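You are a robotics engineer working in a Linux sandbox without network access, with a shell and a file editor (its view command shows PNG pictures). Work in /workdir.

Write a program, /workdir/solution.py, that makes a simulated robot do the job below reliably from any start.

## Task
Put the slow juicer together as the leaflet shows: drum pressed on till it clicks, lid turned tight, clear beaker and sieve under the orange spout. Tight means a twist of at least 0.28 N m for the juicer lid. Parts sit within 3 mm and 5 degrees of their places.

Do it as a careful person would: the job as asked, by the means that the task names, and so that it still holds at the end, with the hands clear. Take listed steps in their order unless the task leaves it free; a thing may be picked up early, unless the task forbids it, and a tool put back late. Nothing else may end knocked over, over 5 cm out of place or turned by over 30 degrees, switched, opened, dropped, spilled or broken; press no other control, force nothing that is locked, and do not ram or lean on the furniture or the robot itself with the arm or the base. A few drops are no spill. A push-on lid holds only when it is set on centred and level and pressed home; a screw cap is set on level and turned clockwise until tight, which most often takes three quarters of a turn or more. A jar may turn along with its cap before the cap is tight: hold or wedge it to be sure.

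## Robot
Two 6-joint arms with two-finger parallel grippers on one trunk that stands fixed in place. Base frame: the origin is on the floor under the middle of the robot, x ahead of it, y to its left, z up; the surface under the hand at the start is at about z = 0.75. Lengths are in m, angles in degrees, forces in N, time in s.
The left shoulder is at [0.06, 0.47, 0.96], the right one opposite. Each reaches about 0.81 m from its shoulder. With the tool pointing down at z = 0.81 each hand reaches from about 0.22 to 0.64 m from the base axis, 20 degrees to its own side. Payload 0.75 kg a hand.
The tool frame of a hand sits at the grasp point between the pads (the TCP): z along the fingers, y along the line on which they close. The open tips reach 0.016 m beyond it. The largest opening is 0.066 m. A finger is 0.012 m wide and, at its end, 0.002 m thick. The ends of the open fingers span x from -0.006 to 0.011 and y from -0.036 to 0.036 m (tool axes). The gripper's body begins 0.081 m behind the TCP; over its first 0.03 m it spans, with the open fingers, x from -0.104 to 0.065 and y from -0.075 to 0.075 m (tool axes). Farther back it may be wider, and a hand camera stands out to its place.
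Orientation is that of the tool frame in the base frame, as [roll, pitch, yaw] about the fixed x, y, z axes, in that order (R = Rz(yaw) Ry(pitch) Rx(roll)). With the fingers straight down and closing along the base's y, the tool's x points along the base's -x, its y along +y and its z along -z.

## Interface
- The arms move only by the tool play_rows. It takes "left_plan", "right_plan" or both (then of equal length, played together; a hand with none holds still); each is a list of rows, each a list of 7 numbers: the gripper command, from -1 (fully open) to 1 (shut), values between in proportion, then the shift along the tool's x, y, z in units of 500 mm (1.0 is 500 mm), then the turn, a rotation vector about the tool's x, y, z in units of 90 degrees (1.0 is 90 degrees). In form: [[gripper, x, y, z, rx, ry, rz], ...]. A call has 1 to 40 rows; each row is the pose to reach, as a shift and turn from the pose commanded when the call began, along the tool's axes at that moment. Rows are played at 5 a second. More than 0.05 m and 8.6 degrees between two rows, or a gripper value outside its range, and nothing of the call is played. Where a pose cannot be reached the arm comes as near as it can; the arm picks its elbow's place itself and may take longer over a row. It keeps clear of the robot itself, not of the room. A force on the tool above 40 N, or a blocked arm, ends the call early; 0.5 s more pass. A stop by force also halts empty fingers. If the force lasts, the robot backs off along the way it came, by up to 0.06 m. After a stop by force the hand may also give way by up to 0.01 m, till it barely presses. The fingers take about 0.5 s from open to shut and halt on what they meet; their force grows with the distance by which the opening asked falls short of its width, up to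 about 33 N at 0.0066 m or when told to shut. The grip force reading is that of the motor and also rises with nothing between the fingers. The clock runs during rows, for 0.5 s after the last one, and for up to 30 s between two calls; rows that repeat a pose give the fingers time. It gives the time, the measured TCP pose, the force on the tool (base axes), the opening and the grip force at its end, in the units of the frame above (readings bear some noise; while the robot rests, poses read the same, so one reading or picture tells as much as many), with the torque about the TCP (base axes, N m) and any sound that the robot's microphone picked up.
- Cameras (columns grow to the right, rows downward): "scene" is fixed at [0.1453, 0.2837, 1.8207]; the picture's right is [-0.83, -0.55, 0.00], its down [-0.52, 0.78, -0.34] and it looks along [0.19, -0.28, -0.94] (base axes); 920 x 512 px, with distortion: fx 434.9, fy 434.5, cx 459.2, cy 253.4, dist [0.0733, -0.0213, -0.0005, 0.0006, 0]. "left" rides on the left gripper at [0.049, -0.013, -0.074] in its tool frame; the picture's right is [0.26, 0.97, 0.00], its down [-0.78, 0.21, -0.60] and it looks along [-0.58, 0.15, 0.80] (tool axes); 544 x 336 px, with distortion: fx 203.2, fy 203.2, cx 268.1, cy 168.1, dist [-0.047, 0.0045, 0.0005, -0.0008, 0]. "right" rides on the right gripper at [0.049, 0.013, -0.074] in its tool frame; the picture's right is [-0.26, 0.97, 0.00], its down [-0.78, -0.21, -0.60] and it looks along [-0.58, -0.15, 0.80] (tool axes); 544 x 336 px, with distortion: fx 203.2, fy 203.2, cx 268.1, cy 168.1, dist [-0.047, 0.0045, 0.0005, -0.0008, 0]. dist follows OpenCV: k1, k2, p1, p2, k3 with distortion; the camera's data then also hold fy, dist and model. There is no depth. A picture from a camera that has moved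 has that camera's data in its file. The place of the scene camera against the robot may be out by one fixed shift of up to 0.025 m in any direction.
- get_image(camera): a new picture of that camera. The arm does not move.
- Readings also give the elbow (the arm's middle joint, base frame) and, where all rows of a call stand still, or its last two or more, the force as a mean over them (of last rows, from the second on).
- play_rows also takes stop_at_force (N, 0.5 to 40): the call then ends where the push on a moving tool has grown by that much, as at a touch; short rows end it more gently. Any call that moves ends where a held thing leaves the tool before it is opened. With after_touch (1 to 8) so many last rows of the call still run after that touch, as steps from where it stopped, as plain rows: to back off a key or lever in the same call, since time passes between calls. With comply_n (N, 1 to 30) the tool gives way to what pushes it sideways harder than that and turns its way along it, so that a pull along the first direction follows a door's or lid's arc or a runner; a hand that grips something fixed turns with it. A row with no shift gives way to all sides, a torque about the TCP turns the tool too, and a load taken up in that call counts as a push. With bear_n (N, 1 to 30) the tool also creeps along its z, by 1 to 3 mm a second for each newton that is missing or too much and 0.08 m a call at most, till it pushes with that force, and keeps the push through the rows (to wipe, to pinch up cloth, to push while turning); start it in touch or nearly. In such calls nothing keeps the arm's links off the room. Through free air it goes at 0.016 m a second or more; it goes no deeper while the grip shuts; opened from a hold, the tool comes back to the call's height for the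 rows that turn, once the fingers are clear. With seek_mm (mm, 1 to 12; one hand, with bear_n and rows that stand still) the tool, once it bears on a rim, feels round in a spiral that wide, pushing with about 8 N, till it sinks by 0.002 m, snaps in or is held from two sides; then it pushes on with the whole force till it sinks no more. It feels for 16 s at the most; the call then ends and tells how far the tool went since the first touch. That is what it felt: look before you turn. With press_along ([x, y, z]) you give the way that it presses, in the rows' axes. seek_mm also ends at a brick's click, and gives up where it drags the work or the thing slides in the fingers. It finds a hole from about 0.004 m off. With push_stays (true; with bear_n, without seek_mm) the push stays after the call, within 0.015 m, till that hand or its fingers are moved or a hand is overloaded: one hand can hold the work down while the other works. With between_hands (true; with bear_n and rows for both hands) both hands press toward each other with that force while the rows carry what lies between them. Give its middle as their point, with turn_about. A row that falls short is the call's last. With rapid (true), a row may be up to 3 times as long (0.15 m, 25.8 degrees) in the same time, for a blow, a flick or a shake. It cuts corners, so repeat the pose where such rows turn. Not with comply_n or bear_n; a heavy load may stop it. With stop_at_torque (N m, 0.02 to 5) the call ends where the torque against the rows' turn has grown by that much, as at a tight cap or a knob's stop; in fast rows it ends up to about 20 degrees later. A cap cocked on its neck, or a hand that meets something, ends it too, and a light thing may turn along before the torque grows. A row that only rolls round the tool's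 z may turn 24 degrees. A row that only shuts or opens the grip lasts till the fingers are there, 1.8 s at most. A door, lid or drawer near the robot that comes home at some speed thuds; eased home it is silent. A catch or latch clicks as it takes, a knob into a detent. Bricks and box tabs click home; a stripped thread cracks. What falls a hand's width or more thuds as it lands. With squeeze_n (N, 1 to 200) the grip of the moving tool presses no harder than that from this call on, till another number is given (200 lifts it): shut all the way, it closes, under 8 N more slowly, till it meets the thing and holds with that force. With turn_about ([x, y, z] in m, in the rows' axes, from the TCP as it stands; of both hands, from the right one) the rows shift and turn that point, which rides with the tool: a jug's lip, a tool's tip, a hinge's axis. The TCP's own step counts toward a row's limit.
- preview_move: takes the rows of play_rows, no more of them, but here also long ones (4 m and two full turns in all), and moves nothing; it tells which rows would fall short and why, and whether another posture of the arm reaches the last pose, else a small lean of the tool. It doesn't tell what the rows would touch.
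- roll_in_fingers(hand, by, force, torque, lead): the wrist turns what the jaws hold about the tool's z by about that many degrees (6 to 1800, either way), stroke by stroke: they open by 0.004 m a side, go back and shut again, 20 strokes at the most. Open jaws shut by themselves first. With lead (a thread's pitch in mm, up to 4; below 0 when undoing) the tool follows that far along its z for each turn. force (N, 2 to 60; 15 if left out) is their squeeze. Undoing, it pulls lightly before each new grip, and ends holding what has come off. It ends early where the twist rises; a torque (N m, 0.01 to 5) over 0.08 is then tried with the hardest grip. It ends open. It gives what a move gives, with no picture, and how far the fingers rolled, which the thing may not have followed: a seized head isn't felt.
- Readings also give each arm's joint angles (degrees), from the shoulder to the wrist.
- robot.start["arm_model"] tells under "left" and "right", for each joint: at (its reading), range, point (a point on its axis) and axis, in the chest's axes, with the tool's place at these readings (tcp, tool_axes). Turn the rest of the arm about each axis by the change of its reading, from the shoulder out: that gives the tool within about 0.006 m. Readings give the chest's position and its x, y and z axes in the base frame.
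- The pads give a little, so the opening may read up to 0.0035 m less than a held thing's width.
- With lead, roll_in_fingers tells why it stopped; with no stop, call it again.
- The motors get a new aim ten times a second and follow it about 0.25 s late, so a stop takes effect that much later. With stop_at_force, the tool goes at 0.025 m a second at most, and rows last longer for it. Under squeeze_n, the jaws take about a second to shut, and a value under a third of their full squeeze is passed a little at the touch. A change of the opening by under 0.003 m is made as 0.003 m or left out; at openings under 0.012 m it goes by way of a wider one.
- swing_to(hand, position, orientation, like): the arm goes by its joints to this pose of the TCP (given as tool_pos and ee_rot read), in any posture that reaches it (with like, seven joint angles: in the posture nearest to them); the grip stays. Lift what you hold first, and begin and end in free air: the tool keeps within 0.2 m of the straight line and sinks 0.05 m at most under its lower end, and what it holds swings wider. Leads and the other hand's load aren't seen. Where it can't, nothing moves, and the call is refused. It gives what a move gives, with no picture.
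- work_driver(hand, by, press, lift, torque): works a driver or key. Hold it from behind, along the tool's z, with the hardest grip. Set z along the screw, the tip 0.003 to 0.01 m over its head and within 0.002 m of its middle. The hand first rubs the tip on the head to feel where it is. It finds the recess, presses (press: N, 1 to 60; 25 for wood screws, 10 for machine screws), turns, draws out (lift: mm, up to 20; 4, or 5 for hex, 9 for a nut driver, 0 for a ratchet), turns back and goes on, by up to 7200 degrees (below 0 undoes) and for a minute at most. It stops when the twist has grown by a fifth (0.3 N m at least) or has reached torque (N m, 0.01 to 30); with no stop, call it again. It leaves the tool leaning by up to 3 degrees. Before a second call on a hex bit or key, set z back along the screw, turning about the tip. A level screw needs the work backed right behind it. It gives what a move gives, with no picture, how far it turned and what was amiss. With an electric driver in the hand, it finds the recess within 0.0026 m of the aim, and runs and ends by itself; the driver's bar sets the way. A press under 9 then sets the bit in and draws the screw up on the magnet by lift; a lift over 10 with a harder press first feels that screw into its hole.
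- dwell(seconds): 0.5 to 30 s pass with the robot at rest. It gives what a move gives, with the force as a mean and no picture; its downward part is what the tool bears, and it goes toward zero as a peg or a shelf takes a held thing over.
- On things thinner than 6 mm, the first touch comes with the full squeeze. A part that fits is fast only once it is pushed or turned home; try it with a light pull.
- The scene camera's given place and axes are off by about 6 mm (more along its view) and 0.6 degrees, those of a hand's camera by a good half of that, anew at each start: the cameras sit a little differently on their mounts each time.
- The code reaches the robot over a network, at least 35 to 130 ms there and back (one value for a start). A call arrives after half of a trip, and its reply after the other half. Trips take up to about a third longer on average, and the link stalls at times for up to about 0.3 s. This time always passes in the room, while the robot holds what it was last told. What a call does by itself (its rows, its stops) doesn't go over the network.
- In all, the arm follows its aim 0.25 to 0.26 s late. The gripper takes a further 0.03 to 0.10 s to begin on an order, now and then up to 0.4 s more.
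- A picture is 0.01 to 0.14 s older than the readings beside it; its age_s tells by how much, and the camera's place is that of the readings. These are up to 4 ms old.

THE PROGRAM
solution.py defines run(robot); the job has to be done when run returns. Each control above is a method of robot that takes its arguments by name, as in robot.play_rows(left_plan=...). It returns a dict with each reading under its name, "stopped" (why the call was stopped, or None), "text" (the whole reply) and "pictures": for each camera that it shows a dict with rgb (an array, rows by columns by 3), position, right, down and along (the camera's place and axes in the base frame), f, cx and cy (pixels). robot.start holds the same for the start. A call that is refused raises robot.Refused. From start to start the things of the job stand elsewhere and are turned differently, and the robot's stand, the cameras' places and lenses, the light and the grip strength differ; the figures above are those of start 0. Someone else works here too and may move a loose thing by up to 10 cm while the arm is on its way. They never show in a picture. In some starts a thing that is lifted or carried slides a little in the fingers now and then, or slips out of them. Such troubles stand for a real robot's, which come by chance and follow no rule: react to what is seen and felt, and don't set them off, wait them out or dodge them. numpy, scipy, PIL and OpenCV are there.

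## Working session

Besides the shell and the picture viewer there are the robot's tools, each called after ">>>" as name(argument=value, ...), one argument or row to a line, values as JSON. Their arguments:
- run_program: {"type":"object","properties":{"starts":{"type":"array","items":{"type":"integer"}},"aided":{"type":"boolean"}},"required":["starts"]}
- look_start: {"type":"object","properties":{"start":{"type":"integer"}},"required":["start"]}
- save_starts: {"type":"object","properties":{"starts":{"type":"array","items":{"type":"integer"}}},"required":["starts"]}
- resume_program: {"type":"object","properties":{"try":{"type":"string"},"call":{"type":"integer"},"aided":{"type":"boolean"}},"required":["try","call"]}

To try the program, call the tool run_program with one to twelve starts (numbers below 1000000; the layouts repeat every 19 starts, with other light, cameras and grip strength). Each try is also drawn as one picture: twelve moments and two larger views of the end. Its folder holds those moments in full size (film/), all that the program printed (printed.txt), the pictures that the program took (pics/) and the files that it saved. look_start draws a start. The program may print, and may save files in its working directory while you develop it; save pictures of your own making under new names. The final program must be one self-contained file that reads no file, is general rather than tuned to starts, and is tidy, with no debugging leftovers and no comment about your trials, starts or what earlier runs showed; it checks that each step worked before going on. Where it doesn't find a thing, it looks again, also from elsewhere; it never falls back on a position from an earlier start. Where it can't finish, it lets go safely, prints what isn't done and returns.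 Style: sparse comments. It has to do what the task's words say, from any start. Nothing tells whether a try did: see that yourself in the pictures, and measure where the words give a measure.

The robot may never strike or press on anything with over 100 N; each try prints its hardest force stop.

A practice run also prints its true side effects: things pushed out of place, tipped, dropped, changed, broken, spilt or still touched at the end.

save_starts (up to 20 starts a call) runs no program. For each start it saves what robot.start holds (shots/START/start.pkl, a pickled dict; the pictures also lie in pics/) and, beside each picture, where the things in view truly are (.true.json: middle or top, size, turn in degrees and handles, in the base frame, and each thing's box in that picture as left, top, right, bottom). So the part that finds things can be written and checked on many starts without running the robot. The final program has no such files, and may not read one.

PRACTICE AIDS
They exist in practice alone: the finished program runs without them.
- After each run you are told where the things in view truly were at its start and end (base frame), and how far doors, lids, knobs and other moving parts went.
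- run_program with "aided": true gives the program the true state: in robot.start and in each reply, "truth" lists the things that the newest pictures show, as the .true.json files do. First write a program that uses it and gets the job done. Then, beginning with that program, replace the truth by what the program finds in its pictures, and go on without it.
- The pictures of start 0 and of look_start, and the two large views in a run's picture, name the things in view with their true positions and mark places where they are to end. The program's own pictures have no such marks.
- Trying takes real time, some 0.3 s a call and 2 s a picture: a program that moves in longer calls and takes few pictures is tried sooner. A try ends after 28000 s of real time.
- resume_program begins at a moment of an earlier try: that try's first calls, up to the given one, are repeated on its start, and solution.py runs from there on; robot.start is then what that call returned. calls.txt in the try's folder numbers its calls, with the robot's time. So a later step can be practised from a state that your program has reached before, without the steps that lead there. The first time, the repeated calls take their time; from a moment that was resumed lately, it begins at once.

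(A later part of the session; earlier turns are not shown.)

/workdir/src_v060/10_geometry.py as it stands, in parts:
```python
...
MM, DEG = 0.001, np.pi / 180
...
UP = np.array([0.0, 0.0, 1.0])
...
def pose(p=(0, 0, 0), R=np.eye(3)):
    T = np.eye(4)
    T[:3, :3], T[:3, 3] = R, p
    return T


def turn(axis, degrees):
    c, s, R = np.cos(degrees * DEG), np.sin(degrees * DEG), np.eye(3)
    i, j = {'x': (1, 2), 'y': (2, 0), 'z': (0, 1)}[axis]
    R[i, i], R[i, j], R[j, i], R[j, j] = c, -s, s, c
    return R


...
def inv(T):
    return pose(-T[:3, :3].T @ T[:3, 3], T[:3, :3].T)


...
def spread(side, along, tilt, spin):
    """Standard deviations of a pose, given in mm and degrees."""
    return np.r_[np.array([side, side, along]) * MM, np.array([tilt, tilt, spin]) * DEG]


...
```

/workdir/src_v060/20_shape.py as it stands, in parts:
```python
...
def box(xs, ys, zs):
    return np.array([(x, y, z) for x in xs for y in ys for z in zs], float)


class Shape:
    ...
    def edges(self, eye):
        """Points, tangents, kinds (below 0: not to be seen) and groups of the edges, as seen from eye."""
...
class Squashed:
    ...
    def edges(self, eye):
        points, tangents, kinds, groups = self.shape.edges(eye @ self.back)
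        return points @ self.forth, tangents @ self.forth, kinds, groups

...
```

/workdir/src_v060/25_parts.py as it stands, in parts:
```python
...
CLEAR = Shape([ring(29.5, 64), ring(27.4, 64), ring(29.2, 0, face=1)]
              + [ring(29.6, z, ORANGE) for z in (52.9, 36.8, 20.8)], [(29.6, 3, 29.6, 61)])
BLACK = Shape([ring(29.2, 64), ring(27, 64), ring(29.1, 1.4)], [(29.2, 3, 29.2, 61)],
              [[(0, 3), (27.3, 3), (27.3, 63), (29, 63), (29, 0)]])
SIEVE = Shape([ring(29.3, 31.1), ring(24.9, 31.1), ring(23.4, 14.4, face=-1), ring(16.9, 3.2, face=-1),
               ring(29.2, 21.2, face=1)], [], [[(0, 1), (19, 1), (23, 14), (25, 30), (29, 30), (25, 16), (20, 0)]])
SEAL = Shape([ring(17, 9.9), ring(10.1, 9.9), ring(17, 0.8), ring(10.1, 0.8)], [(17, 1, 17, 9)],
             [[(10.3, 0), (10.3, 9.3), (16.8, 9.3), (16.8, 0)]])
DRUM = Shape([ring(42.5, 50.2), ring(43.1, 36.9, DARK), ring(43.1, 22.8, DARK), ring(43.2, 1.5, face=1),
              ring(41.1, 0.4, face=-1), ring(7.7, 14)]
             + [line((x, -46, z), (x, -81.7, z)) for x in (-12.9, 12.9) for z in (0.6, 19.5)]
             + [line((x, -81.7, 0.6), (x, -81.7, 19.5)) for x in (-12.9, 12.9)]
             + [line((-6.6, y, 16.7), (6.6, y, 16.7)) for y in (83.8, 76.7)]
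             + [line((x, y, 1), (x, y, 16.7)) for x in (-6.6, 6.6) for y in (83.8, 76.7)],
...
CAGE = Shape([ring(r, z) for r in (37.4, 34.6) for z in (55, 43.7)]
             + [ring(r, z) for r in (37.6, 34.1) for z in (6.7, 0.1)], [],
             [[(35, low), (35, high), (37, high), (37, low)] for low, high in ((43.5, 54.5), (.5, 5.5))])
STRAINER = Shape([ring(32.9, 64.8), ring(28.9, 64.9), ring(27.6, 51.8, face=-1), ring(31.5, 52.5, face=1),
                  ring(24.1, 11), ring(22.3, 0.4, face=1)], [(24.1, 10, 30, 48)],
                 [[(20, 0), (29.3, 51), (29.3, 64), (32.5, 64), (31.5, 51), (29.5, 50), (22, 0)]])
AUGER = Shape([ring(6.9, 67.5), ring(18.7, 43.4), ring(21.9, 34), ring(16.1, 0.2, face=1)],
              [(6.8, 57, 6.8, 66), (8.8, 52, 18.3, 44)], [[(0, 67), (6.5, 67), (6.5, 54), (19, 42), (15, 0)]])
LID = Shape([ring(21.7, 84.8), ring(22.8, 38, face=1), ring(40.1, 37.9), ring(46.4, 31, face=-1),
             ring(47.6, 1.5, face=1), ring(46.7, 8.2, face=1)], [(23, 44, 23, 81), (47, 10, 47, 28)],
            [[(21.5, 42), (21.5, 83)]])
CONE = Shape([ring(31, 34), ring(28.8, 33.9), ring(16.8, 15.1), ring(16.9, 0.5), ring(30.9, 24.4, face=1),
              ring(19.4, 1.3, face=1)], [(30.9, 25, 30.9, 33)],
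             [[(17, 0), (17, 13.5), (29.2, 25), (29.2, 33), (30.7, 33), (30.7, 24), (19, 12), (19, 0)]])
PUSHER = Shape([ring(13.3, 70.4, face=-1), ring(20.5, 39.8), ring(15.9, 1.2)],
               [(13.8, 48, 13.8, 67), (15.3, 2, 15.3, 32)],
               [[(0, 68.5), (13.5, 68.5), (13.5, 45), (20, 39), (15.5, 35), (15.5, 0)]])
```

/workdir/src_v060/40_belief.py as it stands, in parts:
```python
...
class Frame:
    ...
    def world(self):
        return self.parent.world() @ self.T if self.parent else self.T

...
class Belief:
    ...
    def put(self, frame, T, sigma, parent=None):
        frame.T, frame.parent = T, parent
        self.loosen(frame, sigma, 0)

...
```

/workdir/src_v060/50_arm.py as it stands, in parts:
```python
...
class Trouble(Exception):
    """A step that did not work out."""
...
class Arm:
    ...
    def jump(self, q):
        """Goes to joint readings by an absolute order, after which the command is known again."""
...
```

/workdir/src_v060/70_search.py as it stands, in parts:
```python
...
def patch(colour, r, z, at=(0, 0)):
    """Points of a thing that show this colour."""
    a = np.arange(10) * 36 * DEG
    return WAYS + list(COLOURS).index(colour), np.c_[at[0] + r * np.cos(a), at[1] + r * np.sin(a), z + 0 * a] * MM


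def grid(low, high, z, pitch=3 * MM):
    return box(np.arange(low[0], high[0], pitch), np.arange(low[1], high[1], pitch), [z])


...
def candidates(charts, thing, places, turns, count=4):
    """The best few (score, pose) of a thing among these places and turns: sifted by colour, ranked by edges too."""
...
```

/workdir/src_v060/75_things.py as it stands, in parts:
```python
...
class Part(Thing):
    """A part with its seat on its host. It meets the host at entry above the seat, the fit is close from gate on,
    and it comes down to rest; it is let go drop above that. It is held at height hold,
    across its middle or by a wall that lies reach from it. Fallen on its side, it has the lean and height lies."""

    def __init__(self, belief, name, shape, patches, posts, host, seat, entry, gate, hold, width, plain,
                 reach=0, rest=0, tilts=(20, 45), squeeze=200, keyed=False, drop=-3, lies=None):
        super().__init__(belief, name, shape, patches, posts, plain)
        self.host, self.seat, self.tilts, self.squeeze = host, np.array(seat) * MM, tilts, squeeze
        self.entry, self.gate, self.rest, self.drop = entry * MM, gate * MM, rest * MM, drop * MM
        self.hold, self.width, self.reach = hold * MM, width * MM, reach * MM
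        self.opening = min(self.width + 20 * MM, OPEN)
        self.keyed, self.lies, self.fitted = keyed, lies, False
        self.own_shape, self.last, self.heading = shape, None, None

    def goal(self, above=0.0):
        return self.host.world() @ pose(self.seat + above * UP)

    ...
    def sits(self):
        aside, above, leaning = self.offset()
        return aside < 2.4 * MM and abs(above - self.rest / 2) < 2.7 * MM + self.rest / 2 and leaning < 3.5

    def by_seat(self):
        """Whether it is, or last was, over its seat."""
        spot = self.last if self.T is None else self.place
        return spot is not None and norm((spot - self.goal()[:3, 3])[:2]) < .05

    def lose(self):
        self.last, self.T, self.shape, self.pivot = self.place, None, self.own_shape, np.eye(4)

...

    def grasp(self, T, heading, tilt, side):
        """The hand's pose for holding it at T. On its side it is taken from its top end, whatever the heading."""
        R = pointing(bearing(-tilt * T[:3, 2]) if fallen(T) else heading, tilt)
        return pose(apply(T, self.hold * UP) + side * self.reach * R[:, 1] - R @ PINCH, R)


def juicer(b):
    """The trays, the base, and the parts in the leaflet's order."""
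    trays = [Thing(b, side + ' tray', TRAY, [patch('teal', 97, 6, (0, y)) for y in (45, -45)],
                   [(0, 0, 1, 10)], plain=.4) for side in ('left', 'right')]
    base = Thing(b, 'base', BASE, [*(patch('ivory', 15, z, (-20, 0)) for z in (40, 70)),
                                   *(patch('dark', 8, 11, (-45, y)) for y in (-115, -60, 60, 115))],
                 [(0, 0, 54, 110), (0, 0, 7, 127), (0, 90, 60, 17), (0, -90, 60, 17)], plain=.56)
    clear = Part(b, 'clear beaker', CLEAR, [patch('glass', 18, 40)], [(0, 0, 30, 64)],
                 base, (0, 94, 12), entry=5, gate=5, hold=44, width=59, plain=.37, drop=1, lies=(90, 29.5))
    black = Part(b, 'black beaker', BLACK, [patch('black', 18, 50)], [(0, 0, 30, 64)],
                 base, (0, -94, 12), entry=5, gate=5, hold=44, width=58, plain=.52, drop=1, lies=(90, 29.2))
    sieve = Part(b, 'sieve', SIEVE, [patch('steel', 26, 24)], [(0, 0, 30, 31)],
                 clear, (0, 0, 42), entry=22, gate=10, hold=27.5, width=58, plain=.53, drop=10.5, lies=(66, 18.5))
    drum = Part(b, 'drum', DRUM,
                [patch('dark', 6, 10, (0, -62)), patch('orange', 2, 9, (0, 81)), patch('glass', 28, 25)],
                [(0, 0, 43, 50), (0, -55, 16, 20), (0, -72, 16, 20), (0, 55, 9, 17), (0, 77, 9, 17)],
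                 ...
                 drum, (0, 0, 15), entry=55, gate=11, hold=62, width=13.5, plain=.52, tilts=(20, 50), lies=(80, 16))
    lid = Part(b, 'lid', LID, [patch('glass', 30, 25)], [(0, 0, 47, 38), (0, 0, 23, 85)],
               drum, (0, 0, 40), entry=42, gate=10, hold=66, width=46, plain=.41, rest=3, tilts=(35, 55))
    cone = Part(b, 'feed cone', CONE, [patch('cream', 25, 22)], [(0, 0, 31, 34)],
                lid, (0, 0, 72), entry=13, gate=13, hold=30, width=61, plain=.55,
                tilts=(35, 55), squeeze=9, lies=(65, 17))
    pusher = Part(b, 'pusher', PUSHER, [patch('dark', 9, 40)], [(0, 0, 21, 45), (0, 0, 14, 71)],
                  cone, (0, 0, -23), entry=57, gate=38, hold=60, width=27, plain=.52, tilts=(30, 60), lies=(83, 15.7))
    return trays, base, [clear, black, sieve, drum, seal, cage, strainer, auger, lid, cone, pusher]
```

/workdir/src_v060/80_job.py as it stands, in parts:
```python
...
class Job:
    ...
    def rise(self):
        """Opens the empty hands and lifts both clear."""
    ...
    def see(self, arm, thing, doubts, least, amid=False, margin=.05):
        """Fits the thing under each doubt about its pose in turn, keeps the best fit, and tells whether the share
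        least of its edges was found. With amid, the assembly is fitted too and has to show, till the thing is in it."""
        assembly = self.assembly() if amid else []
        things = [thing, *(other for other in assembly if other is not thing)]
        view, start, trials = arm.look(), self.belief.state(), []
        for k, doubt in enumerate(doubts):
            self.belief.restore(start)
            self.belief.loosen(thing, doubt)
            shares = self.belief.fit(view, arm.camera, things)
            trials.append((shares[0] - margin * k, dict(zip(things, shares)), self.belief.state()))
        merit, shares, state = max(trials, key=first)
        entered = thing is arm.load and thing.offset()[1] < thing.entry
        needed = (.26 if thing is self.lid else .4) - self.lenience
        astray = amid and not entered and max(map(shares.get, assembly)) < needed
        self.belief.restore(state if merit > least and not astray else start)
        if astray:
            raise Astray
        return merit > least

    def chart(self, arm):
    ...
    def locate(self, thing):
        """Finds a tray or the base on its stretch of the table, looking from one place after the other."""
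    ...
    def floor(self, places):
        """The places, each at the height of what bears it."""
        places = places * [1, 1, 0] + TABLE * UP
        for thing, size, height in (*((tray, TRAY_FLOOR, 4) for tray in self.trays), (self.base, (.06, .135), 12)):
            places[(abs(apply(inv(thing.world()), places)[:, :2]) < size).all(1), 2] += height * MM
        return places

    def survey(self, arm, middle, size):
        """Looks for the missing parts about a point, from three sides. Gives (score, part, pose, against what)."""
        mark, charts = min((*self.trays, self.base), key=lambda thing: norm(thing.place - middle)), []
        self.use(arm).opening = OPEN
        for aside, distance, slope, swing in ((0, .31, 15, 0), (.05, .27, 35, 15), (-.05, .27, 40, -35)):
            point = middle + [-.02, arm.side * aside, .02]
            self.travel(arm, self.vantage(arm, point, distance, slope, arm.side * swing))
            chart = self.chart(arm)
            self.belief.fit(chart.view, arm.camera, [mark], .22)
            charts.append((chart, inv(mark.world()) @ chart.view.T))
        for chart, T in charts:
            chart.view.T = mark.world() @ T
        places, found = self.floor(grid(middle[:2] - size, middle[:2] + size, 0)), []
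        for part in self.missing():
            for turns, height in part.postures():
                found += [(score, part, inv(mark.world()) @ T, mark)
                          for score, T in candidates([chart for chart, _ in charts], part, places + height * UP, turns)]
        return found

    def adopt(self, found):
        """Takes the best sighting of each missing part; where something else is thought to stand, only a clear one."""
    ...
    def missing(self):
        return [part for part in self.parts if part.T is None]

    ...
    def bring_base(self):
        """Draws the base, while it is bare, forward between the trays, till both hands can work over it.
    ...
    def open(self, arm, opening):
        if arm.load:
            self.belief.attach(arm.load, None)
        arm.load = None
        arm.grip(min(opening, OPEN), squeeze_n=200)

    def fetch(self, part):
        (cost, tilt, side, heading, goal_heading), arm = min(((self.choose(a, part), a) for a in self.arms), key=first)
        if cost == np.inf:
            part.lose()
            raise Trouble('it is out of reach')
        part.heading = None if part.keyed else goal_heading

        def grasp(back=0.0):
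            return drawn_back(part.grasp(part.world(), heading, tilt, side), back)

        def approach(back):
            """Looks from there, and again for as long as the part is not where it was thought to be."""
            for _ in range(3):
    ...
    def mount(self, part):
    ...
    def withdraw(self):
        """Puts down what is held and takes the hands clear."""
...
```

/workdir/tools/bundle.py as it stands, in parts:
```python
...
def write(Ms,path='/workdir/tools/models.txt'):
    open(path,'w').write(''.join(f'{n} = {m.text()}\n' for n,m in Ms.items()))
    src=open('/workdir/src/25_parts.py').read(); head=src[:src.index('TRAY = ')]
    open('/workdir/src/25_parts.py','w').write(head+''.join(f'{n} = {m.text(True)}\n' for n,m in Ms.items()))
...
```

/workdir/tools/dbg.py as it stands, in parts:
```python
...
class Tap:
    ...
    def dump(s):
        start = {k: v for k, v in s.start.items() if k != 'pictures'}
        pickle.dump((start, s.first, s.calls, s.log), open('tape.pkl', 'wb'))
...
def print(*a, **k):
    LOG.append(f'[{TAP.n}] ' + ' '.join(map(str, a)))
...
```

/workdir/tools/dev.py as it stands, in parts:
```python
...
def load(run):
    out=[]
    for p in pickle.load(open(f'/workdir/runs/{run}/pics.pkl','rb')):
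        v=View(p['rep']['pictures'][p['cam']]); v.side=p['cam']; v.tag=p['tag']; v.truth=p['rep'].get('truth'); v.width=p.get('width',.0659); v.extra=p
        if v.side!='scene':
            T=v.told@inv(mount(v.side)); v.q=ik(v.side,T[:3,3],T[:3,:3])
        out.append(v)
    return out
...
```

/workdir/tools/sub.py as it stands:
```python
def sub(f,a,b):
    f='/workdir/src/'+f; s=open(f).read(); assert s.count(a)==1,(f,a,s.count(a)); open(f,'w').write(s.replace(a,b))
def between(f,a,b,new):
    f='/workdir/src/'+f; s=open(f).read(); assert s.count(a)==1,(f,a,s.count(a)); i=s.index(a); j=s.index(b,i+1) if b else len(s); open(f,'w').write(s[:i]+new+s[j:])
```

View /workdir/view/m.png

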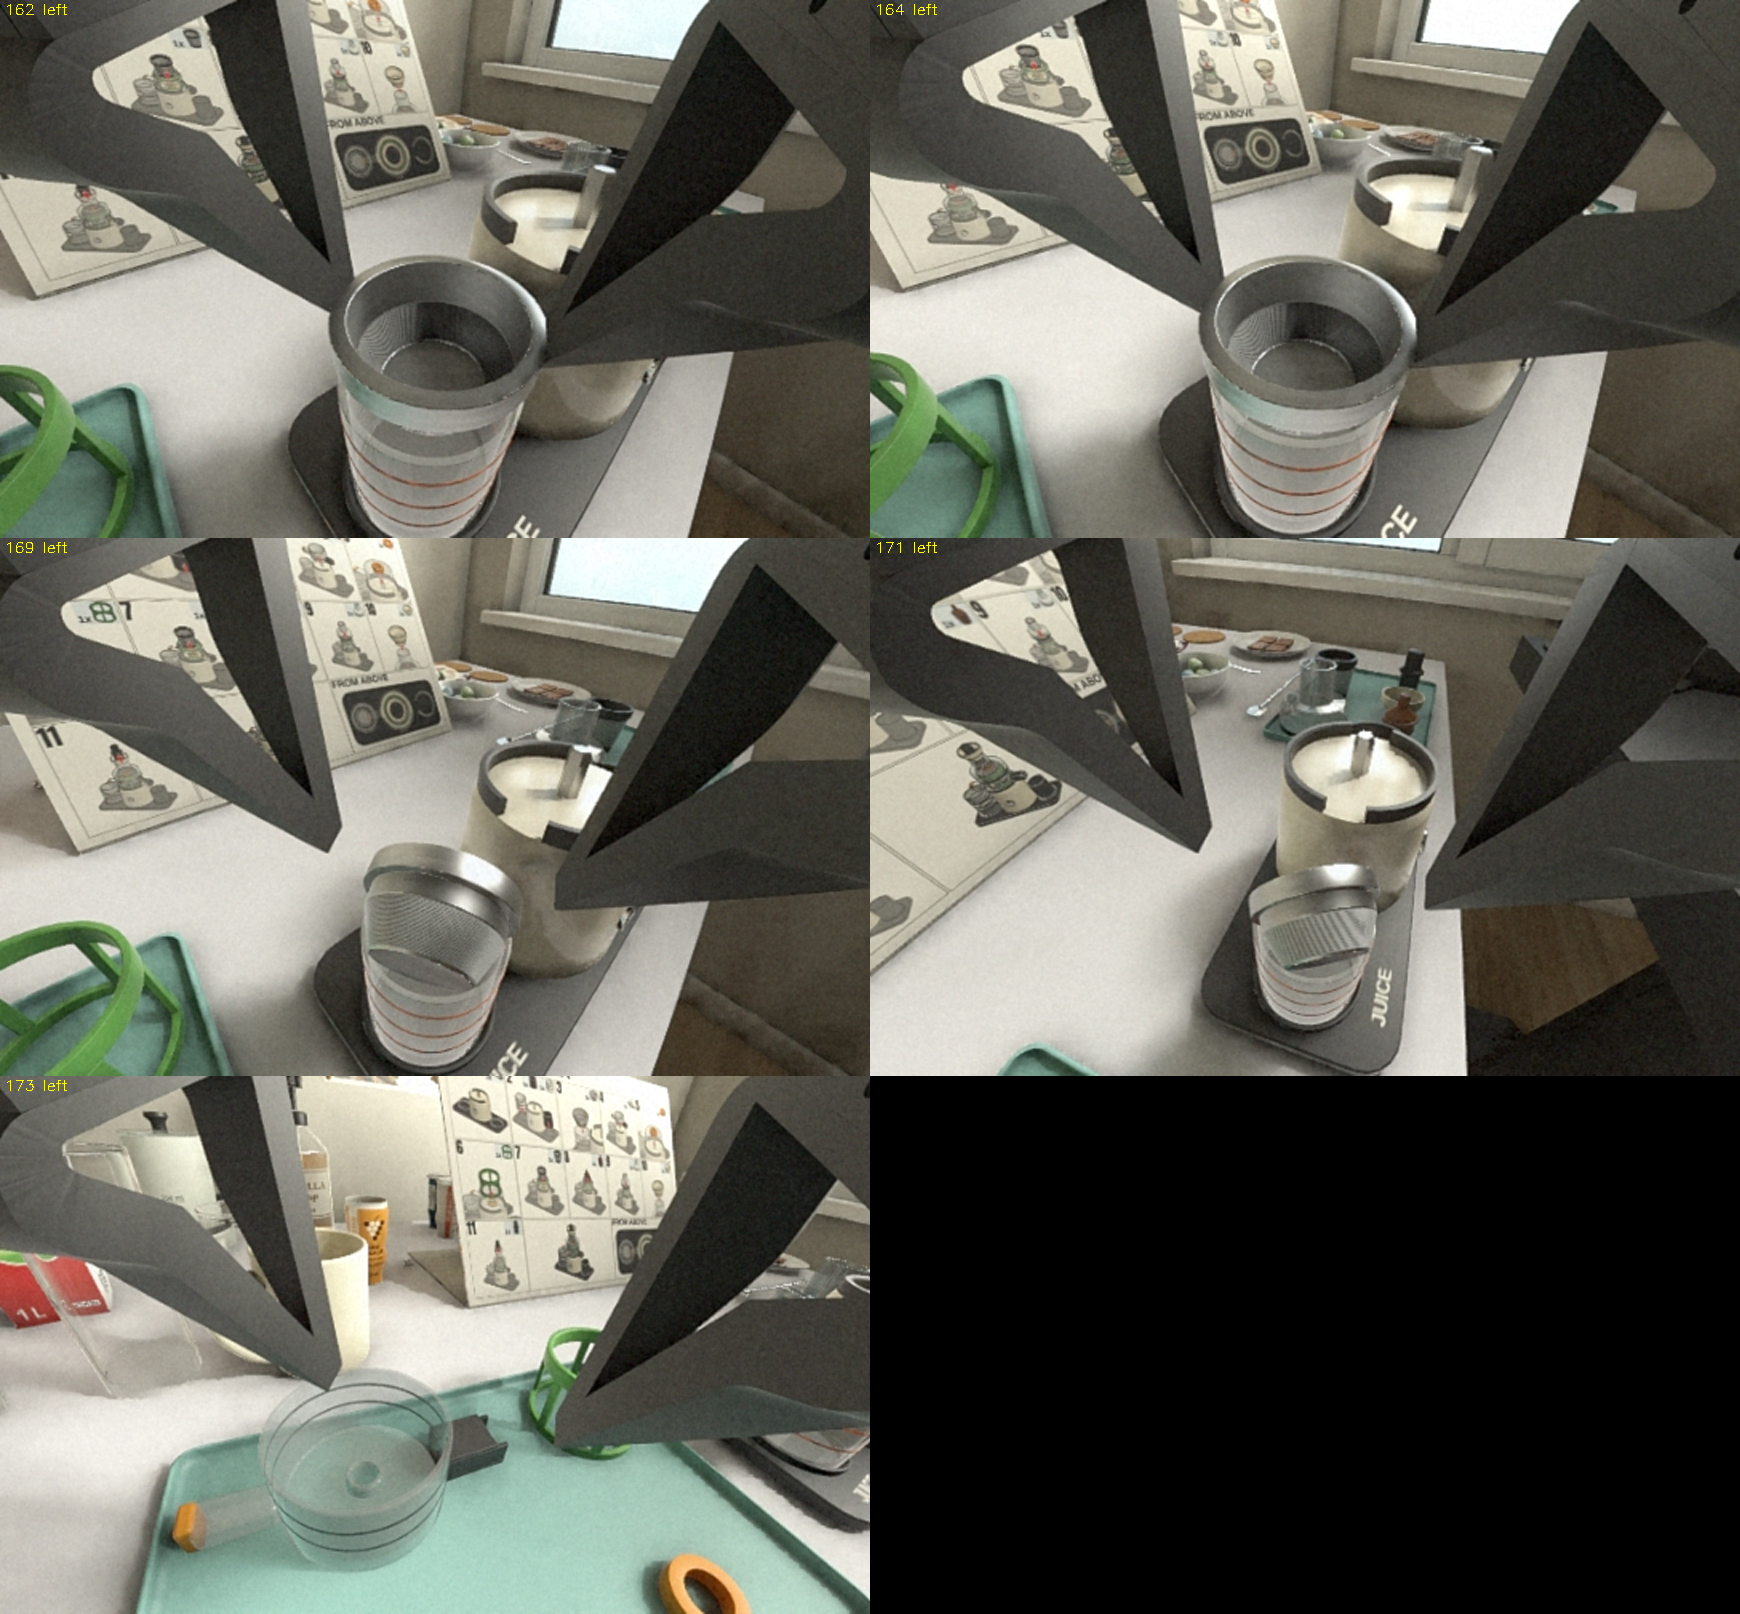

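```bash
cd /workdir; ls runs | tail -8; for r in runs/06[123]*; do echo $r; wc -c $r/solution.py; head -c 900 $r/solution.py; echo; head -c 600 $r/printed.txt; done; cat tools/rp.py; cat tools/x16.py; cat src/30_view.py; grep -n "def fallen" -A4 src/10_geometry.py
```

```text
060_start138
060_start139
060_start140
060_start141
060_start142
060_start143
062_start135
063_start135
runs/062_start135
391 runs/062_start135/solution.py
def run(robot):
    def tell(r):
        print({k: r.get(k) for k in ('left_tool_pos', 'left_ee_rot', 'left_width', 'left_contact_force', 'time_s')})
        for t in r.get('truth') or []:
            if 'sieve' in t['name'] or 'clear' in t['name']: print({k: t.get(k) for k in ('name', 'centre', 'foot_top_z', 'yaw', 'tilt')})
    tell(robot.start)
    tell(robot.get_image(camera='left'))

{'left_tool_pos': [0.3988, 0.0908, 0.8509], 'left_ee_rot': [174.8, 16.7, 112.4], 'left_width': 0.066, 'left_contact_force': [2.9, -2.4, -0.6], 'time_s': 346.4}
{'name': 'clear juice beaker', 'centre': [0.401, 0.094, 0.794], 'foot_top_z': [0.762, 0.826], 'yaw': -135.0, 'tilt': 0}
{'name': 'froth sieve', 'centre': [0.397, 0.101, 0.836], 'foot_top_z': [0.792, 0.88], 'yaw': -138.0, 'tilt': 73}
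{'left_tool_pos': None, 'left_ee_rot': None, 'left_width': None, 'left_contact_force': None, 'time_s': None}
{'name': 'clear juice beaker', 'centre': [0.401, 0.094, 0.794], 'foot_top_z': [0.762, 0.826], 'yawruns/063_start135
334 runs/063_start135/solution.py
def run(robot):
    def tell(r):
        print({k: r.get(k) for k in ('left_tool_pos', 'left_ee_rot', 'left_width', 'left_contact_force', 'time_s') if r.get(k)}, [(t['centre'], t['foot_top_z'], t['yaw'], t['tilt']) for t in r.get('truth') or [] if 'sieve' in t['name']])
    tell(robot.start)
    tell(robot.get_image(camera='left'))

{'left_tool_pos': [0.398, 0.0903, 0.8507], 'left_ee_rot': [175.2, 16.7, 112.7], 'left_width': 0.0561, 'left_contact_force': [-0.4, 0.1, -1.1], 'time_s': 344.8} [([0.401, 0.093, 0.829], [0.814, 0.845], -103.0, 0)]
{} [([0.401, 0.093, 0.829], [0.814, 0.845], -103.0, 0)]
"""replay a production run's pictures (no tape): Job without motion"""
from cases import *
import json,types
def picture(f):
    return dict(json.load(open(f[:-4]+'.json')),rgb=cv2.imread(f)[...,::-1].copy())
def rig(run,like=None):
    d=glob.glob(f'/workdir/runs/{run}*')[0]
    start=dict(pickle.load(open(d+'/tape.pkl','rb'))[0] if os.path.exists(d+'/tape.pkl') else pickle.load(open(f'/workdir/shots/{d.split("start")[-1]}/start.pkl','rb')))
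    start['pictures']={n:picture(f'{d}/pics/000_{n}.png') for n in ('left','right')}
    robot=types.SimpleNamespace(start=start,Refused=KeyError); job=Job(robot); F=sorted(picfiles(d).items()); job.F=F
    job.travel=lambda *a:None; job.park=lambda *a:None
    for arm in job.arms:
        mount=arm.camera.T.copy()
        def look(arm=arm,mount=mount):
            n,f=job.F.pop(0); assert arm.name in f,(n,f,arm.name)
            v=View(picture(f)); T=v.told@inv(mount); q=solve(shifted(T,-arm.shoulder),arm.rest*[1,1,1,.3,1,.3])
            keep=np.exp(-norm(q-arm.joints.q)/40); arm.joints.q,arm.hand.T=q,step(keep*gap(np.eye(4),arm.hand.T)); job.belief.loosen(arm.hand,arm.SLACK*np.sqrt(1-keep**2),keep)
            v.T=arm.camera.world(); v.n=n; job.view=v; return v
        arm.look=look; arm.jump=lambda q:None
    return job
def verbose():
    _fit=Belief.fit
    def fit(self,view,camera,things,least=0.0):
        B=inv(camera.world())@things[0].world(); r=_fit(self,view,camera,things,least)
        if hasattr(things[0],'name'): print(' ',view.n,things[0].name,np.round(r,2),'d%.1f'%(1000*norm((inv(camera.world())@things[0].world()-B)[:3,3])),(things[0].place*1000).round(),round(bearing(things[0].world()[:3,0]),1))
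        return r
    Belief.fit=fit
if __name__=='__main__':
    verbose(); job=rig(sys.argv[1],sys.argv[2]); job.find_all()
    for a in job.arms: print(a.name,a.joints.T,np.sqrt(np.diag(job.belief.P)[a.joints.columns]))
    print(job.base.place)
    arm=job.arms['right' in job.F[0][1]]
    try: job.view_base(arm)
    except Trouble as e: print(e)

PLAN = {}
def plan(job):
    if not PLAN:
        r = np.random.default_rng(int(abs(job.robot.start['left_tool_pos'][0]) * 1e4))
        a = r.uniform(0, 6.3); d = r.choice([.012, .025, .05])
        PLAN.update(made=1, link=d * np.array([np.cos(a), np.sin(a), 0]))
        for name in (r.choice(['black beaker', 'sieve', 'drum']), r.choice(['seal', 'cage', 'strainer', 'auger']), r.choice(['lid', 'feed cone', 'pusher'])):
            PLAN[str(name)] = int(r.choice([-2, -1, 1, 2]))
        print('PLAN', PLAN)
    return PLAN
_vb = Job.view_base
def view_base(job, arm):
    if arm is not job.nearer(job.base.place) and 'link' in plan(job):
        job.base.T = shifted(job.base.T, PLAN.pop('link')); print('CORRUPTED link')
    return _vb(job, arm)
Job.view_base = view_base
_lower = Job.lower
def lower(job, arm, part):
    if part.name in plan(job):
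        d = PLAN.pop(part.name); arm.joints.T = arm.joints.T + [d, 0, 0, 0, 0, 0]; print('CORRUPTED', arm.name, d)
    return _lower(job, arm, part)
Job.lower = lower
wrap('start_over', lambda job, r: print('STARTED OVER; missing', [p.name for p in job.missing()], [(p.name[:5], mm(norm((p.place - TAP.tp(p.name)[:3, 3])[:2]))) for p in job.parts if p.T is not None and not p.fitted and p.name in TAP.truth]))


# ---------------------------------------------------------------- pictures

class View:
    """A picture, with its lens and the camera's pose T."""
    CHANNELS = np.array([[.33, .7, -.35], [.45, -.7, -.35], [.22, 0, .7]], np.float32)

    def __init__(self, picture):
        self.rgb = np.asarray(picture['rgb'])
        self.image = cv2.GaussianBlur(self.rgb.astype(np.float32), (0, 0), .6) @ self.CHANNELS
        self.focus = np.array([picture['f'], picture.get('fy', picture['f'])])
        self.centre = np.array([picture['cx'], picture['cy']])
        self.distortion = picture.get('dist', np.zeros(5))
        self.size = np.array(self.rgb.shape[1::-1])
        axes = np.c_[picture['right'], picture['down'], picture['along']]
        self.T = self.told = pose(picture['position'], Rotation.from_matrix(axes).as_matrix())

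    def project(self, X):
        x = apply(inv(self.T), X)
        flat = x[..., :2] / np.maximum(x[..., 2:], MM)
        r = np.minimum((flat ** 2).sum(-1, keepdims=True), 4)
        k1, k2, p1, p2 = self.distortion[:4]
        return self.centre + self.focus * (flat * (1 + k1 * r + k2 * r * r + 2 * flat @ [[p2], [p1]]) + r * [p2, p1])

    def rays(self, uv):
        flat = ((uv - self.centre) / self.focus)[:, None]
        flat = cv2.undistortPoints(flat, np.eye(3), np.array(self.distortion, float))[:, 0]
        return np.c_[flat, np.ones(len(flat))] @ self.T[:3, :3].T

    def inside(self, uv, margin=3):
        return ((uv > margin) & (uv < self.size - 1 - margin)).all(-1)

    def trace(self, shape, T, bodies, spacing=3):
        """The edge points of a shape that no body hides: index, place, pixel, normal, kind and group."""
        eye = self.T[:3, 3]
        points, tangents, kinds, groups = shape.edges(apply(inv(T), eye))
        X = apply(T, points)
        uv = self.project(X)
        i = np.flatnonzero((kinds >= 0) & self.inside(uv) & ((X - eye) @ self.T[:3, 2] > .02))
        i = i[np.unique(np.c_[groups[i], uv[i] // spacing], axis=0, return_index=True)[1]]
        for body, place in bodies:
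            back = inv(place)
            i = i[~body.hides(apply(back, eye), apply(back, X[i]))]
        normals = (self.project(X[i] + .1 * MM * tangents[i] @ T[:3, :3].T) - uv[i])[:, ::-1] * [1, -1]
        return i, X[i], uv[i], normals / norm(normals, axis=1, keepdims=True), kinds[i], groups[i]

    def lever(self, X, normals):
        """Pixels along the normals for each unit of a twist about the origin."""
        uv = self.project(X)
        rate = np.stack([((self.project(X + 1e-5 * e) - uv) * normals).sum(1) for e in np.eye(3)], 1) / 1e-5
        return np.c_[rate, np.cross(X, rate)]

    def marks(self, uv, normals, kinds, reach):
        """Offsets and strengths of the likeliest edges along each normal."""
        offsets = np.arange(-reach - 2, reach + 2.1, .5)
        spots = uv[:, None] + offsets[:, None] * normals[:, None]
        aside = normals[:, None, ::-1] * [1.2, -1.2]
        strip = sum(cv2.remap(self.image, (spots + k * aside).astype(np.float32), None, cv2.INTER_LINEAR,
                              borderMode=cv2.BORDER_REPLICATE) for k in (-1, 0, 1)) / 3
        flanks = (strip[:, :-6] + strip[:, 6:]) / 2
        rise, dip = strip[:, 4:-2] - strip[:, 2:-4], flanks - strip[:, 3:-3]
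        tint = strip[..., 1] / (strip[..., 0] + 20)
        teal = abs(tint[:, 4:-2] - tint[:, 2:-4]) * (flanks[..., 0] + 20)
        signal = np.choose(kinds[:, None], [norm(rise, axis=2), dip[..., 0], dip @ [.15, -1, .6], teal])
        a, b, c = signal[:, :-2], signal[:, 1:-1], signal[:, 2:]
        places = offsets[4:-4] + np.clip(.25 * (a - c) / np.minimum(a - 2 * b + c, -1e-6), -.5, .5)
        power = (b / (25 + flanks[:, 1:-1, 0]) ** .7) ** 2
        strengths = np.where((b > a) & (b >= c) & (b > 0), power / (power + .13 ** 2), 0)
        best = np.argsort(-strengths, axis=1)[:, :int(np.clip(reach * .8, 3, 10))]
        return np.take_along_axis(places, best, 1), np.take_along_axis(strengths, best, 1)
70:def fallen(T):
71-    return lean(T) > 50
72-
73-
74-def bearing(v):
```

```bash
cd /workdir; cat src/10_geometry.py | sed -n 1,90p; cat tools/sub.py; cat tools/ss.py; ls shots | head -80 | tr '\n' ' '; grep -n "self.see(" src/80_job.py
```

```text
"""Puts the slow juicer together with two soft arms, guided by edge models of its parts."""
import re
from operator import itemgetter

import cv2
import numpy as np
from scipy.spatial import ConvexHull
from scipy.spatial.transform import Rotation

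MM, DEG = 0.001, np.pi / 180
TABLE = 0.75
UP = np.array([0.0, 0.0, 1.0])
norm, first = np.linalg.norm, itemgetter(0)


# ---------------------------------------------------------------- poses

def pose(p=(0, 0, 0), R=np.eye(3)):
    T = np.eye(4)
    T[:3, :3], T[:3, 3] = R, p
    return T


def turn(axis, degrees):
    c, s, R = np.cos(degrees * DEG), np.sin(degrees * DEG), np.eye(3)
    i, j = {'x': (1, 2), 'y': (2, 0), 'z': (0, 1)}[axis]
    R[i, i], R[i, j], R[j, i], R[j, j] = c, -s, s, c
    return R


def apply(T, X):
    return np.asarray(X) @ T[:3, :3].T + T[:3, 3]


def inv(T):
    return pose(-T[:3, :3].T @ T[:3, 3], T[:3, :3].T)


def step(d):
    """The pose of a shift and a rotation vector."""
    return pose(d[:3], Rotation.from_rotvec(d[3:]).as_matrix())


def gap(A, B):
    """The shift and rotation vector that lead from A to B, in A's axes."""
    D = inv(A) @ B
    return np.r_[D[:3, 3], Rotation.from_matrix(D[:3, :3]).as_rotvec()]


def adjoint(T):
    A = np.zeros((6, 6))
    A[:3, :3] = A[3:, 3:] = T[:3, :3]
    A[:3, 3:] = np.cross(T[:3, 3], T[:3, :3].T).T
    return A


def shifted(T, d):
    return pose(T[:3, 3] + d, T[:3, :3])


def spread(side, along, tilt, spin):
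    """Standard deviations of a pose, given in mm and degrees."""
    return np.r_[np.array([side, side, along]) * MM, np.array([tilt, tilt, spin]) * DEG]


def lean(T):
    return np.arccos(np.clip(T[2, 2], -1, 1)) / DEG


def fallen(T):
    return lean(T) > 50


def bearing(v):
    return np.arctan2(v[1], v[0]) / DEG


def level(T, z):
    return pose([*T[:2, 3], z], turn('z', bearing(T[:3, 0])))


def drawn_back(T, distance):
    return shifted(T, -distance * T[:3, 2])


def facing(T):
    return bearing(np.cross(T[:3, 1], UP))
def sub(f,a,b):
    f='/workdir/src/'+f; s=open(f).read(); assert s.count(a)==1,(f,a,s.count(a)); open(f,'w').write(s.replace(a,b))
def between(f,a,b,new):
    f='/workdir/src/'+f; s=open(f).read(); assert s.count(a)==1,(f,a,s.count(a)); i=s.index(a); j=s.index(b,i+1) if b else len(s); open(f,'w').write(s[:i]+new+s[j:])
"""seated(): shares of the true part, and of the next part (absent) in the same picture"""
import os; os.environ['OMP_NUM_THREADS']='1'; os.environ['OPENBLAS_NUM_THREADS']='1'
from cases import *
R=[]
for pat in sys.argv[2:]:
  for c in cases(pat,who=('seated',)):
    try: job,arm,view,things=c.load()
    except Exception: continue
    p=things[0]; st=job.belief.state(); job.belief.loosen(p,Job.SEATED[0]); s=job.belief.fit(view,arm.camera,things)[0]; ok=p.sits(); null=[]
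    k=job.parts.index(p); nxt={0:2,2:None,3:4,4:5,5:6,6:7,7:8,8:9,9:10}.get(k)
    if nxt and ok:
        q=job.parts[nxt]; p.fitted=True; job.belief.put(q,pose(q.seat+q.rest*UP),spread(1,.7,.7,2),q.host); st=job.belief.state()
        for _ in range(2):
            job.belief.restore(st); sh=job.belief.fit(view,arm.camera,[q,*job.assembly()])[0]; null.append((q.name,sh,q.sits()))
    R.append((c.d[-12:],c.n,p.name,s,ok,null))
pickle.dump(R,open(sys.argv[1],'wb'))
0 1 10 11 12 121 13 135 14 15 16 17 18 2 2000 2001 2002 2003 2004 2005 2006 2007 2008 2009 2010 2011 2012 2013 2014 2015 2016 2017 2018 2019 2020 2021 2022 2023 2024 2025 2026 2027 2028 2029 2030 2031 2032 2033 2034 2035 2036 2037 2038 2039 2040 2041 2042 2043 2044 2045 2046 2047 2048 2049 2050 2051 2052 2053 2054 2055 2056 2057 2058 2059 3 4 5 6 7 8 238:        self.see(arm, part, self.STANDING, part.plain)
249:            if not self.see(arm, self.base, [spread(1, .1, .05, .5)], self.base.plain - .05, amid=True):
265:        self.see(arm, base, (spread(.5, .1, .05, .3), spread(8, .1, .05, 5)), .4, amid=True)
279:            self.see(arm, base, [spread(.7, 1, 1, 1), spread(1, 1, 5, 2)], .3)
380:                if not self.see(arm, part, self.STANDING, part.plain - self.lenience):
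413:        if not self.see(arm, arm.load, self.HELD, .3, amid):
419:        self.see(arm, part, self.HELD, part.plain)
514:            if self.see(arm, part, self.SEATED, part.plain - .04 - self.lenience, amid=True, margin=.1):
535:        self.see(arm, self.base, [spread(.5, .05, .02, .3)], .3, amid=True)
567:            self.see(arm, lid, [spread(.3, 1, .3, .3)], .3, amid=True)
```

```bash
cd /workdir/tools; cat > /tmp/e.py <<'EOF'
from sub import *
f='75_things.py'
sub(f,'''    across its middle or by a wall that lies reach from it. Fallen on its side, it has the lean and height lies."""

    def __init__(self, belief, name, shape, patches, posts, host, seat, entry, gate, hold, width, plain,
                 reach=0, rest=0, tilts=(20, 45), squeeze=200, keyed=False, drop=-3, lies=None):
''','''    across its middle or by a wall that lies reach from it. Fallen on its side, it has the lean and height lies;
    tips are the leans at which it can hang in its host. In its seat it shows the share snug of its edges."""

    def __init__(self, belief, name, shape, patches, posts, host, seat, entry, gate, hold, width, plain, snug,
                 reach=0, rest=0, tilts=(20, 45), squeeze=200, keyed=False, drop=-3, lies=None, tips=()):
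''')
sub(f,"self.keyed, self.lies, self.fitted = keyed, lies, False","self.keyed, self.lies, self.tips, self.snug, self.fitted = keyed, lies, tips, snug, False")
between(f,"    def lose(self):","    def grasp(self",'''    def lose(self, sure=True):
        """Gives up its pose. Where it last was is kept, but a doubtful place does not replace an earlier one."""
        if sure or self.last is None:
            self.last = self.place
        self.T, self.shape, self.pivot = None, self.own_shape, np.eye(4)

    def postures(self, floor):
        """The turns and places in which it is looked for: standing, lying on the floor, and tipped in its host."""
        def rolled(leaning):
            return [turn('z', angle) @ turn('y', leaning) for angle in range(0, 360, 10)]

        yield [turn('z', angle) for angle in range(0, 360, 6 if self.keyed else 360)], floor
        if self.lies and self.last is not None:
            yield rolled(self.lies[0]), floor + self.lies[1] * MM * UP
        for leaning in self.tips if self.by_seat() else ():
            span, heights = np.arange(-27, 28, 3), leaning * .4 + np.arange(-9, 10, 3)
            yield rolled(leaning), self.goal()[:3, 3] + box(span, span, heights) * MM

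''')
between(f,"    clear = Part(","    return trays",'''    clear = Part(b, 'clear beaker', CLEAR, [patch('glass', 18, 40)], [(0, 0, 30, 64)], base, (0, 94, 12),
                 entry=5, gate=5, hold=44, width=59, plain=.37, snug=.4, drop=1, lies=(90, 29.5))
    black = Part(b, 'black beaker', BLACK, [patch('black', 18, 50)], [(0, 0, 30, 64)], base, (0, -94, 12),
                 entry=5, gate=5, hold=44, width=58, plain=.52, snug=.55, drop=1, lies=(90, 29.2))
    sieve = Part(b, 'sieve', SIEVE, [patch('steel', 26, 24)], [(0, 0, 30, 31)], clear, (0, 0, 42),
                 entry=22, gate=10, hold=27.5, width=58, plain=.53, snug=.65, drop=10.5, lies=(66, 18.5),
                 tips=range(25, 96, 10))
    drum = Part(b, 'drum', DRUM,
                [patch('dark', 6, 10, (0, -62)), patch('orange', 2, 9, (0, 81)), patch('glass', 28, 25)],
                [(0, 0, 43, 50), (0, -55, 16, 20), (0, -72, 16, 20), (0, 55, 9, 17), (0, 77, 9, 17)], base, (0, 0, 100),
                entry=26, gate=10, hold=36, width=2.5, plain=.42, snug=.5, reach=41.8, rest=1, keyed=True)
    seal = Part(b, 'seal', SEAL, [patch('orange', 13.5, 7)], [(0, 0, 17, 10)], drum, (0, 0, 5),
                entry=36, gate=21, hold=7.5, width=32, plain=.66, snug=.62, tilts=(5, 40), squeeze=2.5, drop=2.5)
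    cage = Part(b, 'cage', CAGE, [patch('green', 36, 50)], [(0, 0, 38, 55)], drum, (0, 0, 5),
                entry=45, gate=8, hold=51, width=3, plain=.58, snug=.58, reach=36, drop=2.5, lies=(90, 37.5))
    strainer = Part(b, 'strainer', STRAINER, [patch('dark', 31, 60)], [(0, 0, 33, 65)], drum, (0, 0, 5),
                    entry=55, gate=10, hold=60.5, width=3.5, plain=.55, snug=.57, reach=31, drop=2.5, lies=(79, 22))
    auger = Part(b, 'auger', AUGER, [patch('brown', 10, 32)], [(0, 0, 22, 45), (0, 0, 8, 68)], drum, (0, 0, 15),
                 entry=55, gate=11, hold=62, width=13.5, plain=.52, snug=.52, tilts=(20, 50), lies=(80, 16))
    lid = Part(b, 'lid', LID, [patch('glass', 30, 25)], [(0, 0, 47, 38), (0, 0, 23, 85)], drum, (0, 0, 40),
               entry=42, gate=10, hold=66, width=46, plain=.41, snug=.43, rest=3, tilts=(35, 55))
    cone = Part(b, 'feed cone', CONE, [patch('cream', 25, 22)], [(0, 0, 31, 34)], lid, (0, 0, 72),
                entry=13, gate=13, hold=30, width=61, plain=.55, snug=.55, tilts=(35, 55), squeeze=9, lies=(65, 17))
    pusher = Part(b, 'pusher', PUSHER, [patch('dark', 9, 40)], [(0, 0, 21, 45), (0, 0, 14, 71)], cone, (0, 0, -23),
                  entry=57, gate=38, hold=60, width=27, plain=.52, snug=.52, tilts=(30, 60), lies=(83, 15.7))
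''')
f='80_job.py'
sub(f,'''        """Fits the thing under each doubt about its pose in turn, keeps the best fit, and tells whether the share
        least of its edges was found. With amid, the assembly is fitted too and has to show, till the thing is in it."""''',
'''        """Fits the thing under each doubt about its pose in turn, keeps the best fit, and gives the share of its edges
        found, or 0 if under least. With amid, the assembly is fitted too and has to show, till the thing is in it."""''')
sub(f,"        return merit > least\n","        return merit if merit > least else 0\n")
sub(f,'''        places, found = self.floor(grid(middle[:2] - size, middle[:2] + size, 0)), []
        for part in self.missing():
            for turns, height in part.postures():
                found += [(score, part, inv(mark.world()) @ T, mark)
                          for score, T in candidates([chart for chart, _ in charts], part, places + height * UP, turns)]
''','''        floor, found = self.floor(grid(middle[:2] - size, middle[:2] + size, 0)), []
        for part in self.missing():
            for turns, places in part.postures(floor):
                found += [(score, part, inv(mark.world()) @ T, mark)
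                          for score, T in candidates([chart for chart, _ in charts], part, places, turns)]
''')
sub(f,'''            part.lose()
            raise Trouble('it is out of reach')''','''            part.lose(sure=False)
            raise Trouble('it is out of reach')''')
sub(f,'''            part.lose()
            raise Trouble('it is not where it was')''','''            part.lose(sure=False)
            raise Trouble('it is not where it was')''')
sub(f,'''            if self.see(arm, part, self.SEATED, part.plain - .04 - self.lenience, amid=True, margin=.1):
                if part.sits():
                    return True
                seen = part.T
''','''            share = self.see(arm, part, self.SEATED, part.plain - .04 - self.lenience, amid=True, margin=.1)
            if share and not part.sits():
                seen = part.T
            elif share > part.snug - self.lenience / 3:
                return True
''')
EOF
PYTHONPATH=. python3 /tmp/e.py; grep -n "def box" -A4 ../src/20_shape.py
cat > x17.py <<'EOF'

def run(robot):
    """take up 060_start135 after the sieve has tipped"""
    import types
    start = dict(robot.start, pictures={n: robot.get_image(camera=n)['pictures'][n] for n in ('left', 'right')})
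    start['arm_model'] = MODEL; start.setdefault('chest position', CHEST)
    tap = Tap(robot); tap.start = start
    try:
        job = Job(tap); job.rise(); job.parts[0].fitted = True
        for arm in job.arms: arm.jump(arm.rest)
        for thing in job.trays: job.locate(thing)
        job.parts[0].fitted = False
        job.locate(job.base)
        for p in job.parts[:2]: job.belief.put(p, pose(p.seat), spread(.7, .3, .3, 2), p.host); p.fitted = True
        job.adopt([item for arm, tray in zip(job.arms, job.trays) for item in job.survey(arm, tray.place, (.115, .16))])
        job.bring_base()
        sieve = job.parts[2]; sieve.T = None; sieve.last = sieve.goal()[:3, 3]
        job.mount(sieve); job.withdraw()
    except Exception: print('CRASH', traceback.format_exc())
    tap.dump(); pickle.dump(CASES, open('cases.pkl', 'wb')); open('log.txt', 'w').write('\n'.join(LOG) + '\n')
    builtins.print('\n'.join(l[:200] for l in LOG if not l.split('] ', 1)[1].startswith((' ', '=='))))
EOF
python3 - <<'EOF'
import pickle
s=pickle.load(open('/workdir/shots/135/start.pkl','rb'))
m={n:{'point':[None,list(map(float,s['arm_model'][n]['point'][1]))]} for n in ('left','right')}
open('/workdir/tools/x17.py','a').write(f"MODEL = {m!r}\nCHEST = {list(map(float,s['chest position']))!r}\n")
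print(m,s['chest position'])
EOF
cd ..; python3 tools/build.py dbg x17
```

```text
33:def box(xs, ys, zs):
34-    return np.array([(x, y, z) for x in xs for y in ys for z in zs], float)
35-
36-
37-class Shape:
{'left': {'point': [None, [0.06, 0.47, 0.0]]}, 'right': {'point': [None, [0.06, -0.47, 0.0]]}} [0.0, -0.0, 0.96]
1815 lines
```

>>> resume_program(
  try="060_start135",
  call=168,
  aided=true,
)

```text
start 135: the program ran to its end; ended at 642 s after 110 calls; force stops 0; side effects: none; picture: runs/064_start135/film.png
truly, at the start (base frame, m): slow juicer base middle [0.55, 0.005, 0.813], turned -90.0 degrees; green wiper cage middle [0.483, 0.223, 0.781], turned -92.0 degrees; clear juice beaker middle [0.38, 0.434, 0.786], turned -92.0 degrees; froth sieve middle [0.376, 0.34, 0.769], turned -92.0 degrees; orange seal middle [0.372, 0.258, 0.759], turned -92.0 degrees; cone strainer middle [0.489, -0.337, 0.786], turned -93.0 degrees; black pulp beaker middle [0.484, -0.431, 0.786], turned -93.0 degrees; brown auger middle [0.378, -0.214, 0.788], turned -93.0 degrees; cream feed cone middle [0.379, -0.307, 0.771], turned -93.0 degrees; black pusher middle [0.373, -0.4, 0.79], turned -93.0 degrees; juicing drum middle [0.49, 0.38, 0.779], turned -92.0 degrees; juicer lid middle [0.49, -0.227, 0.796], turned -93.0 degrees; right juicer tray middle [0.434, -0.318, 0.756], turned -93.0 degrees; bar spoon middle [0.575, -0.36, 0.754], turned 88.0 degrees; blue ice cream ball middle [0.663, -0.27, 0.779], turned -10.0 degrees; green ice cream ball middle [0.681, -0.238, 0.779], turned -50.0 degrees
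truly, at the end (base frame, m): slow juicer base middle [0.4, -0.001, 0.813], turned -91.0 degrees; green wiper cage middle [0.483, 0.223, 0.781], turned -92.0 degrees; clear juice beaker middle [0.4, 0.093, 0.794], turned -135.0 degrees; froth sieve middle [0.4, 0.093, 0.819], turned 35.0 degrees; orange seal middle [0.372, 0.258, 0.759], turned -92.0 degrees; cone strainer middle [0.489, -0.337, 0.786], turned -93.0 degrees; black pulp beaker middle [0.398, -0.094, 0.794], turned -43.0 degrees; brown auger middle [0.378, -0.214, 0.788], turned -93.0 degrees; cream feed cone middle [0.379, -0.307, 0.771], turned -93.0 degrees; black pusher middle [0.373, -0.4, 0.79], turned -93.0 degrees; juicing drum middle [0.49, 0.38, 0.779], turned -92.0 degrees; juicer lid middle [0.49, -0.227, 0.796], turned -93.0 degrees; left juicer tray middle [0.433, 0.327, 0.756], turned -92.0 degrees; right juicer tray middle [0.434, -0.318, 0.756], turned -93.0 degrees; paper straw middle [0.595, 0.63, 0.858], turned 145.0 degrees; paper straw middle [0.623, 0.581, 0.858], turned -84.0 degrees
truly, parts that move: window handle turns from 0 (shut) to 90 (open) degrees: 0 at the start, 0 to 0 on the way, 0 at the end
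[72] Sieve: it lay on its side and has been stood up.
```

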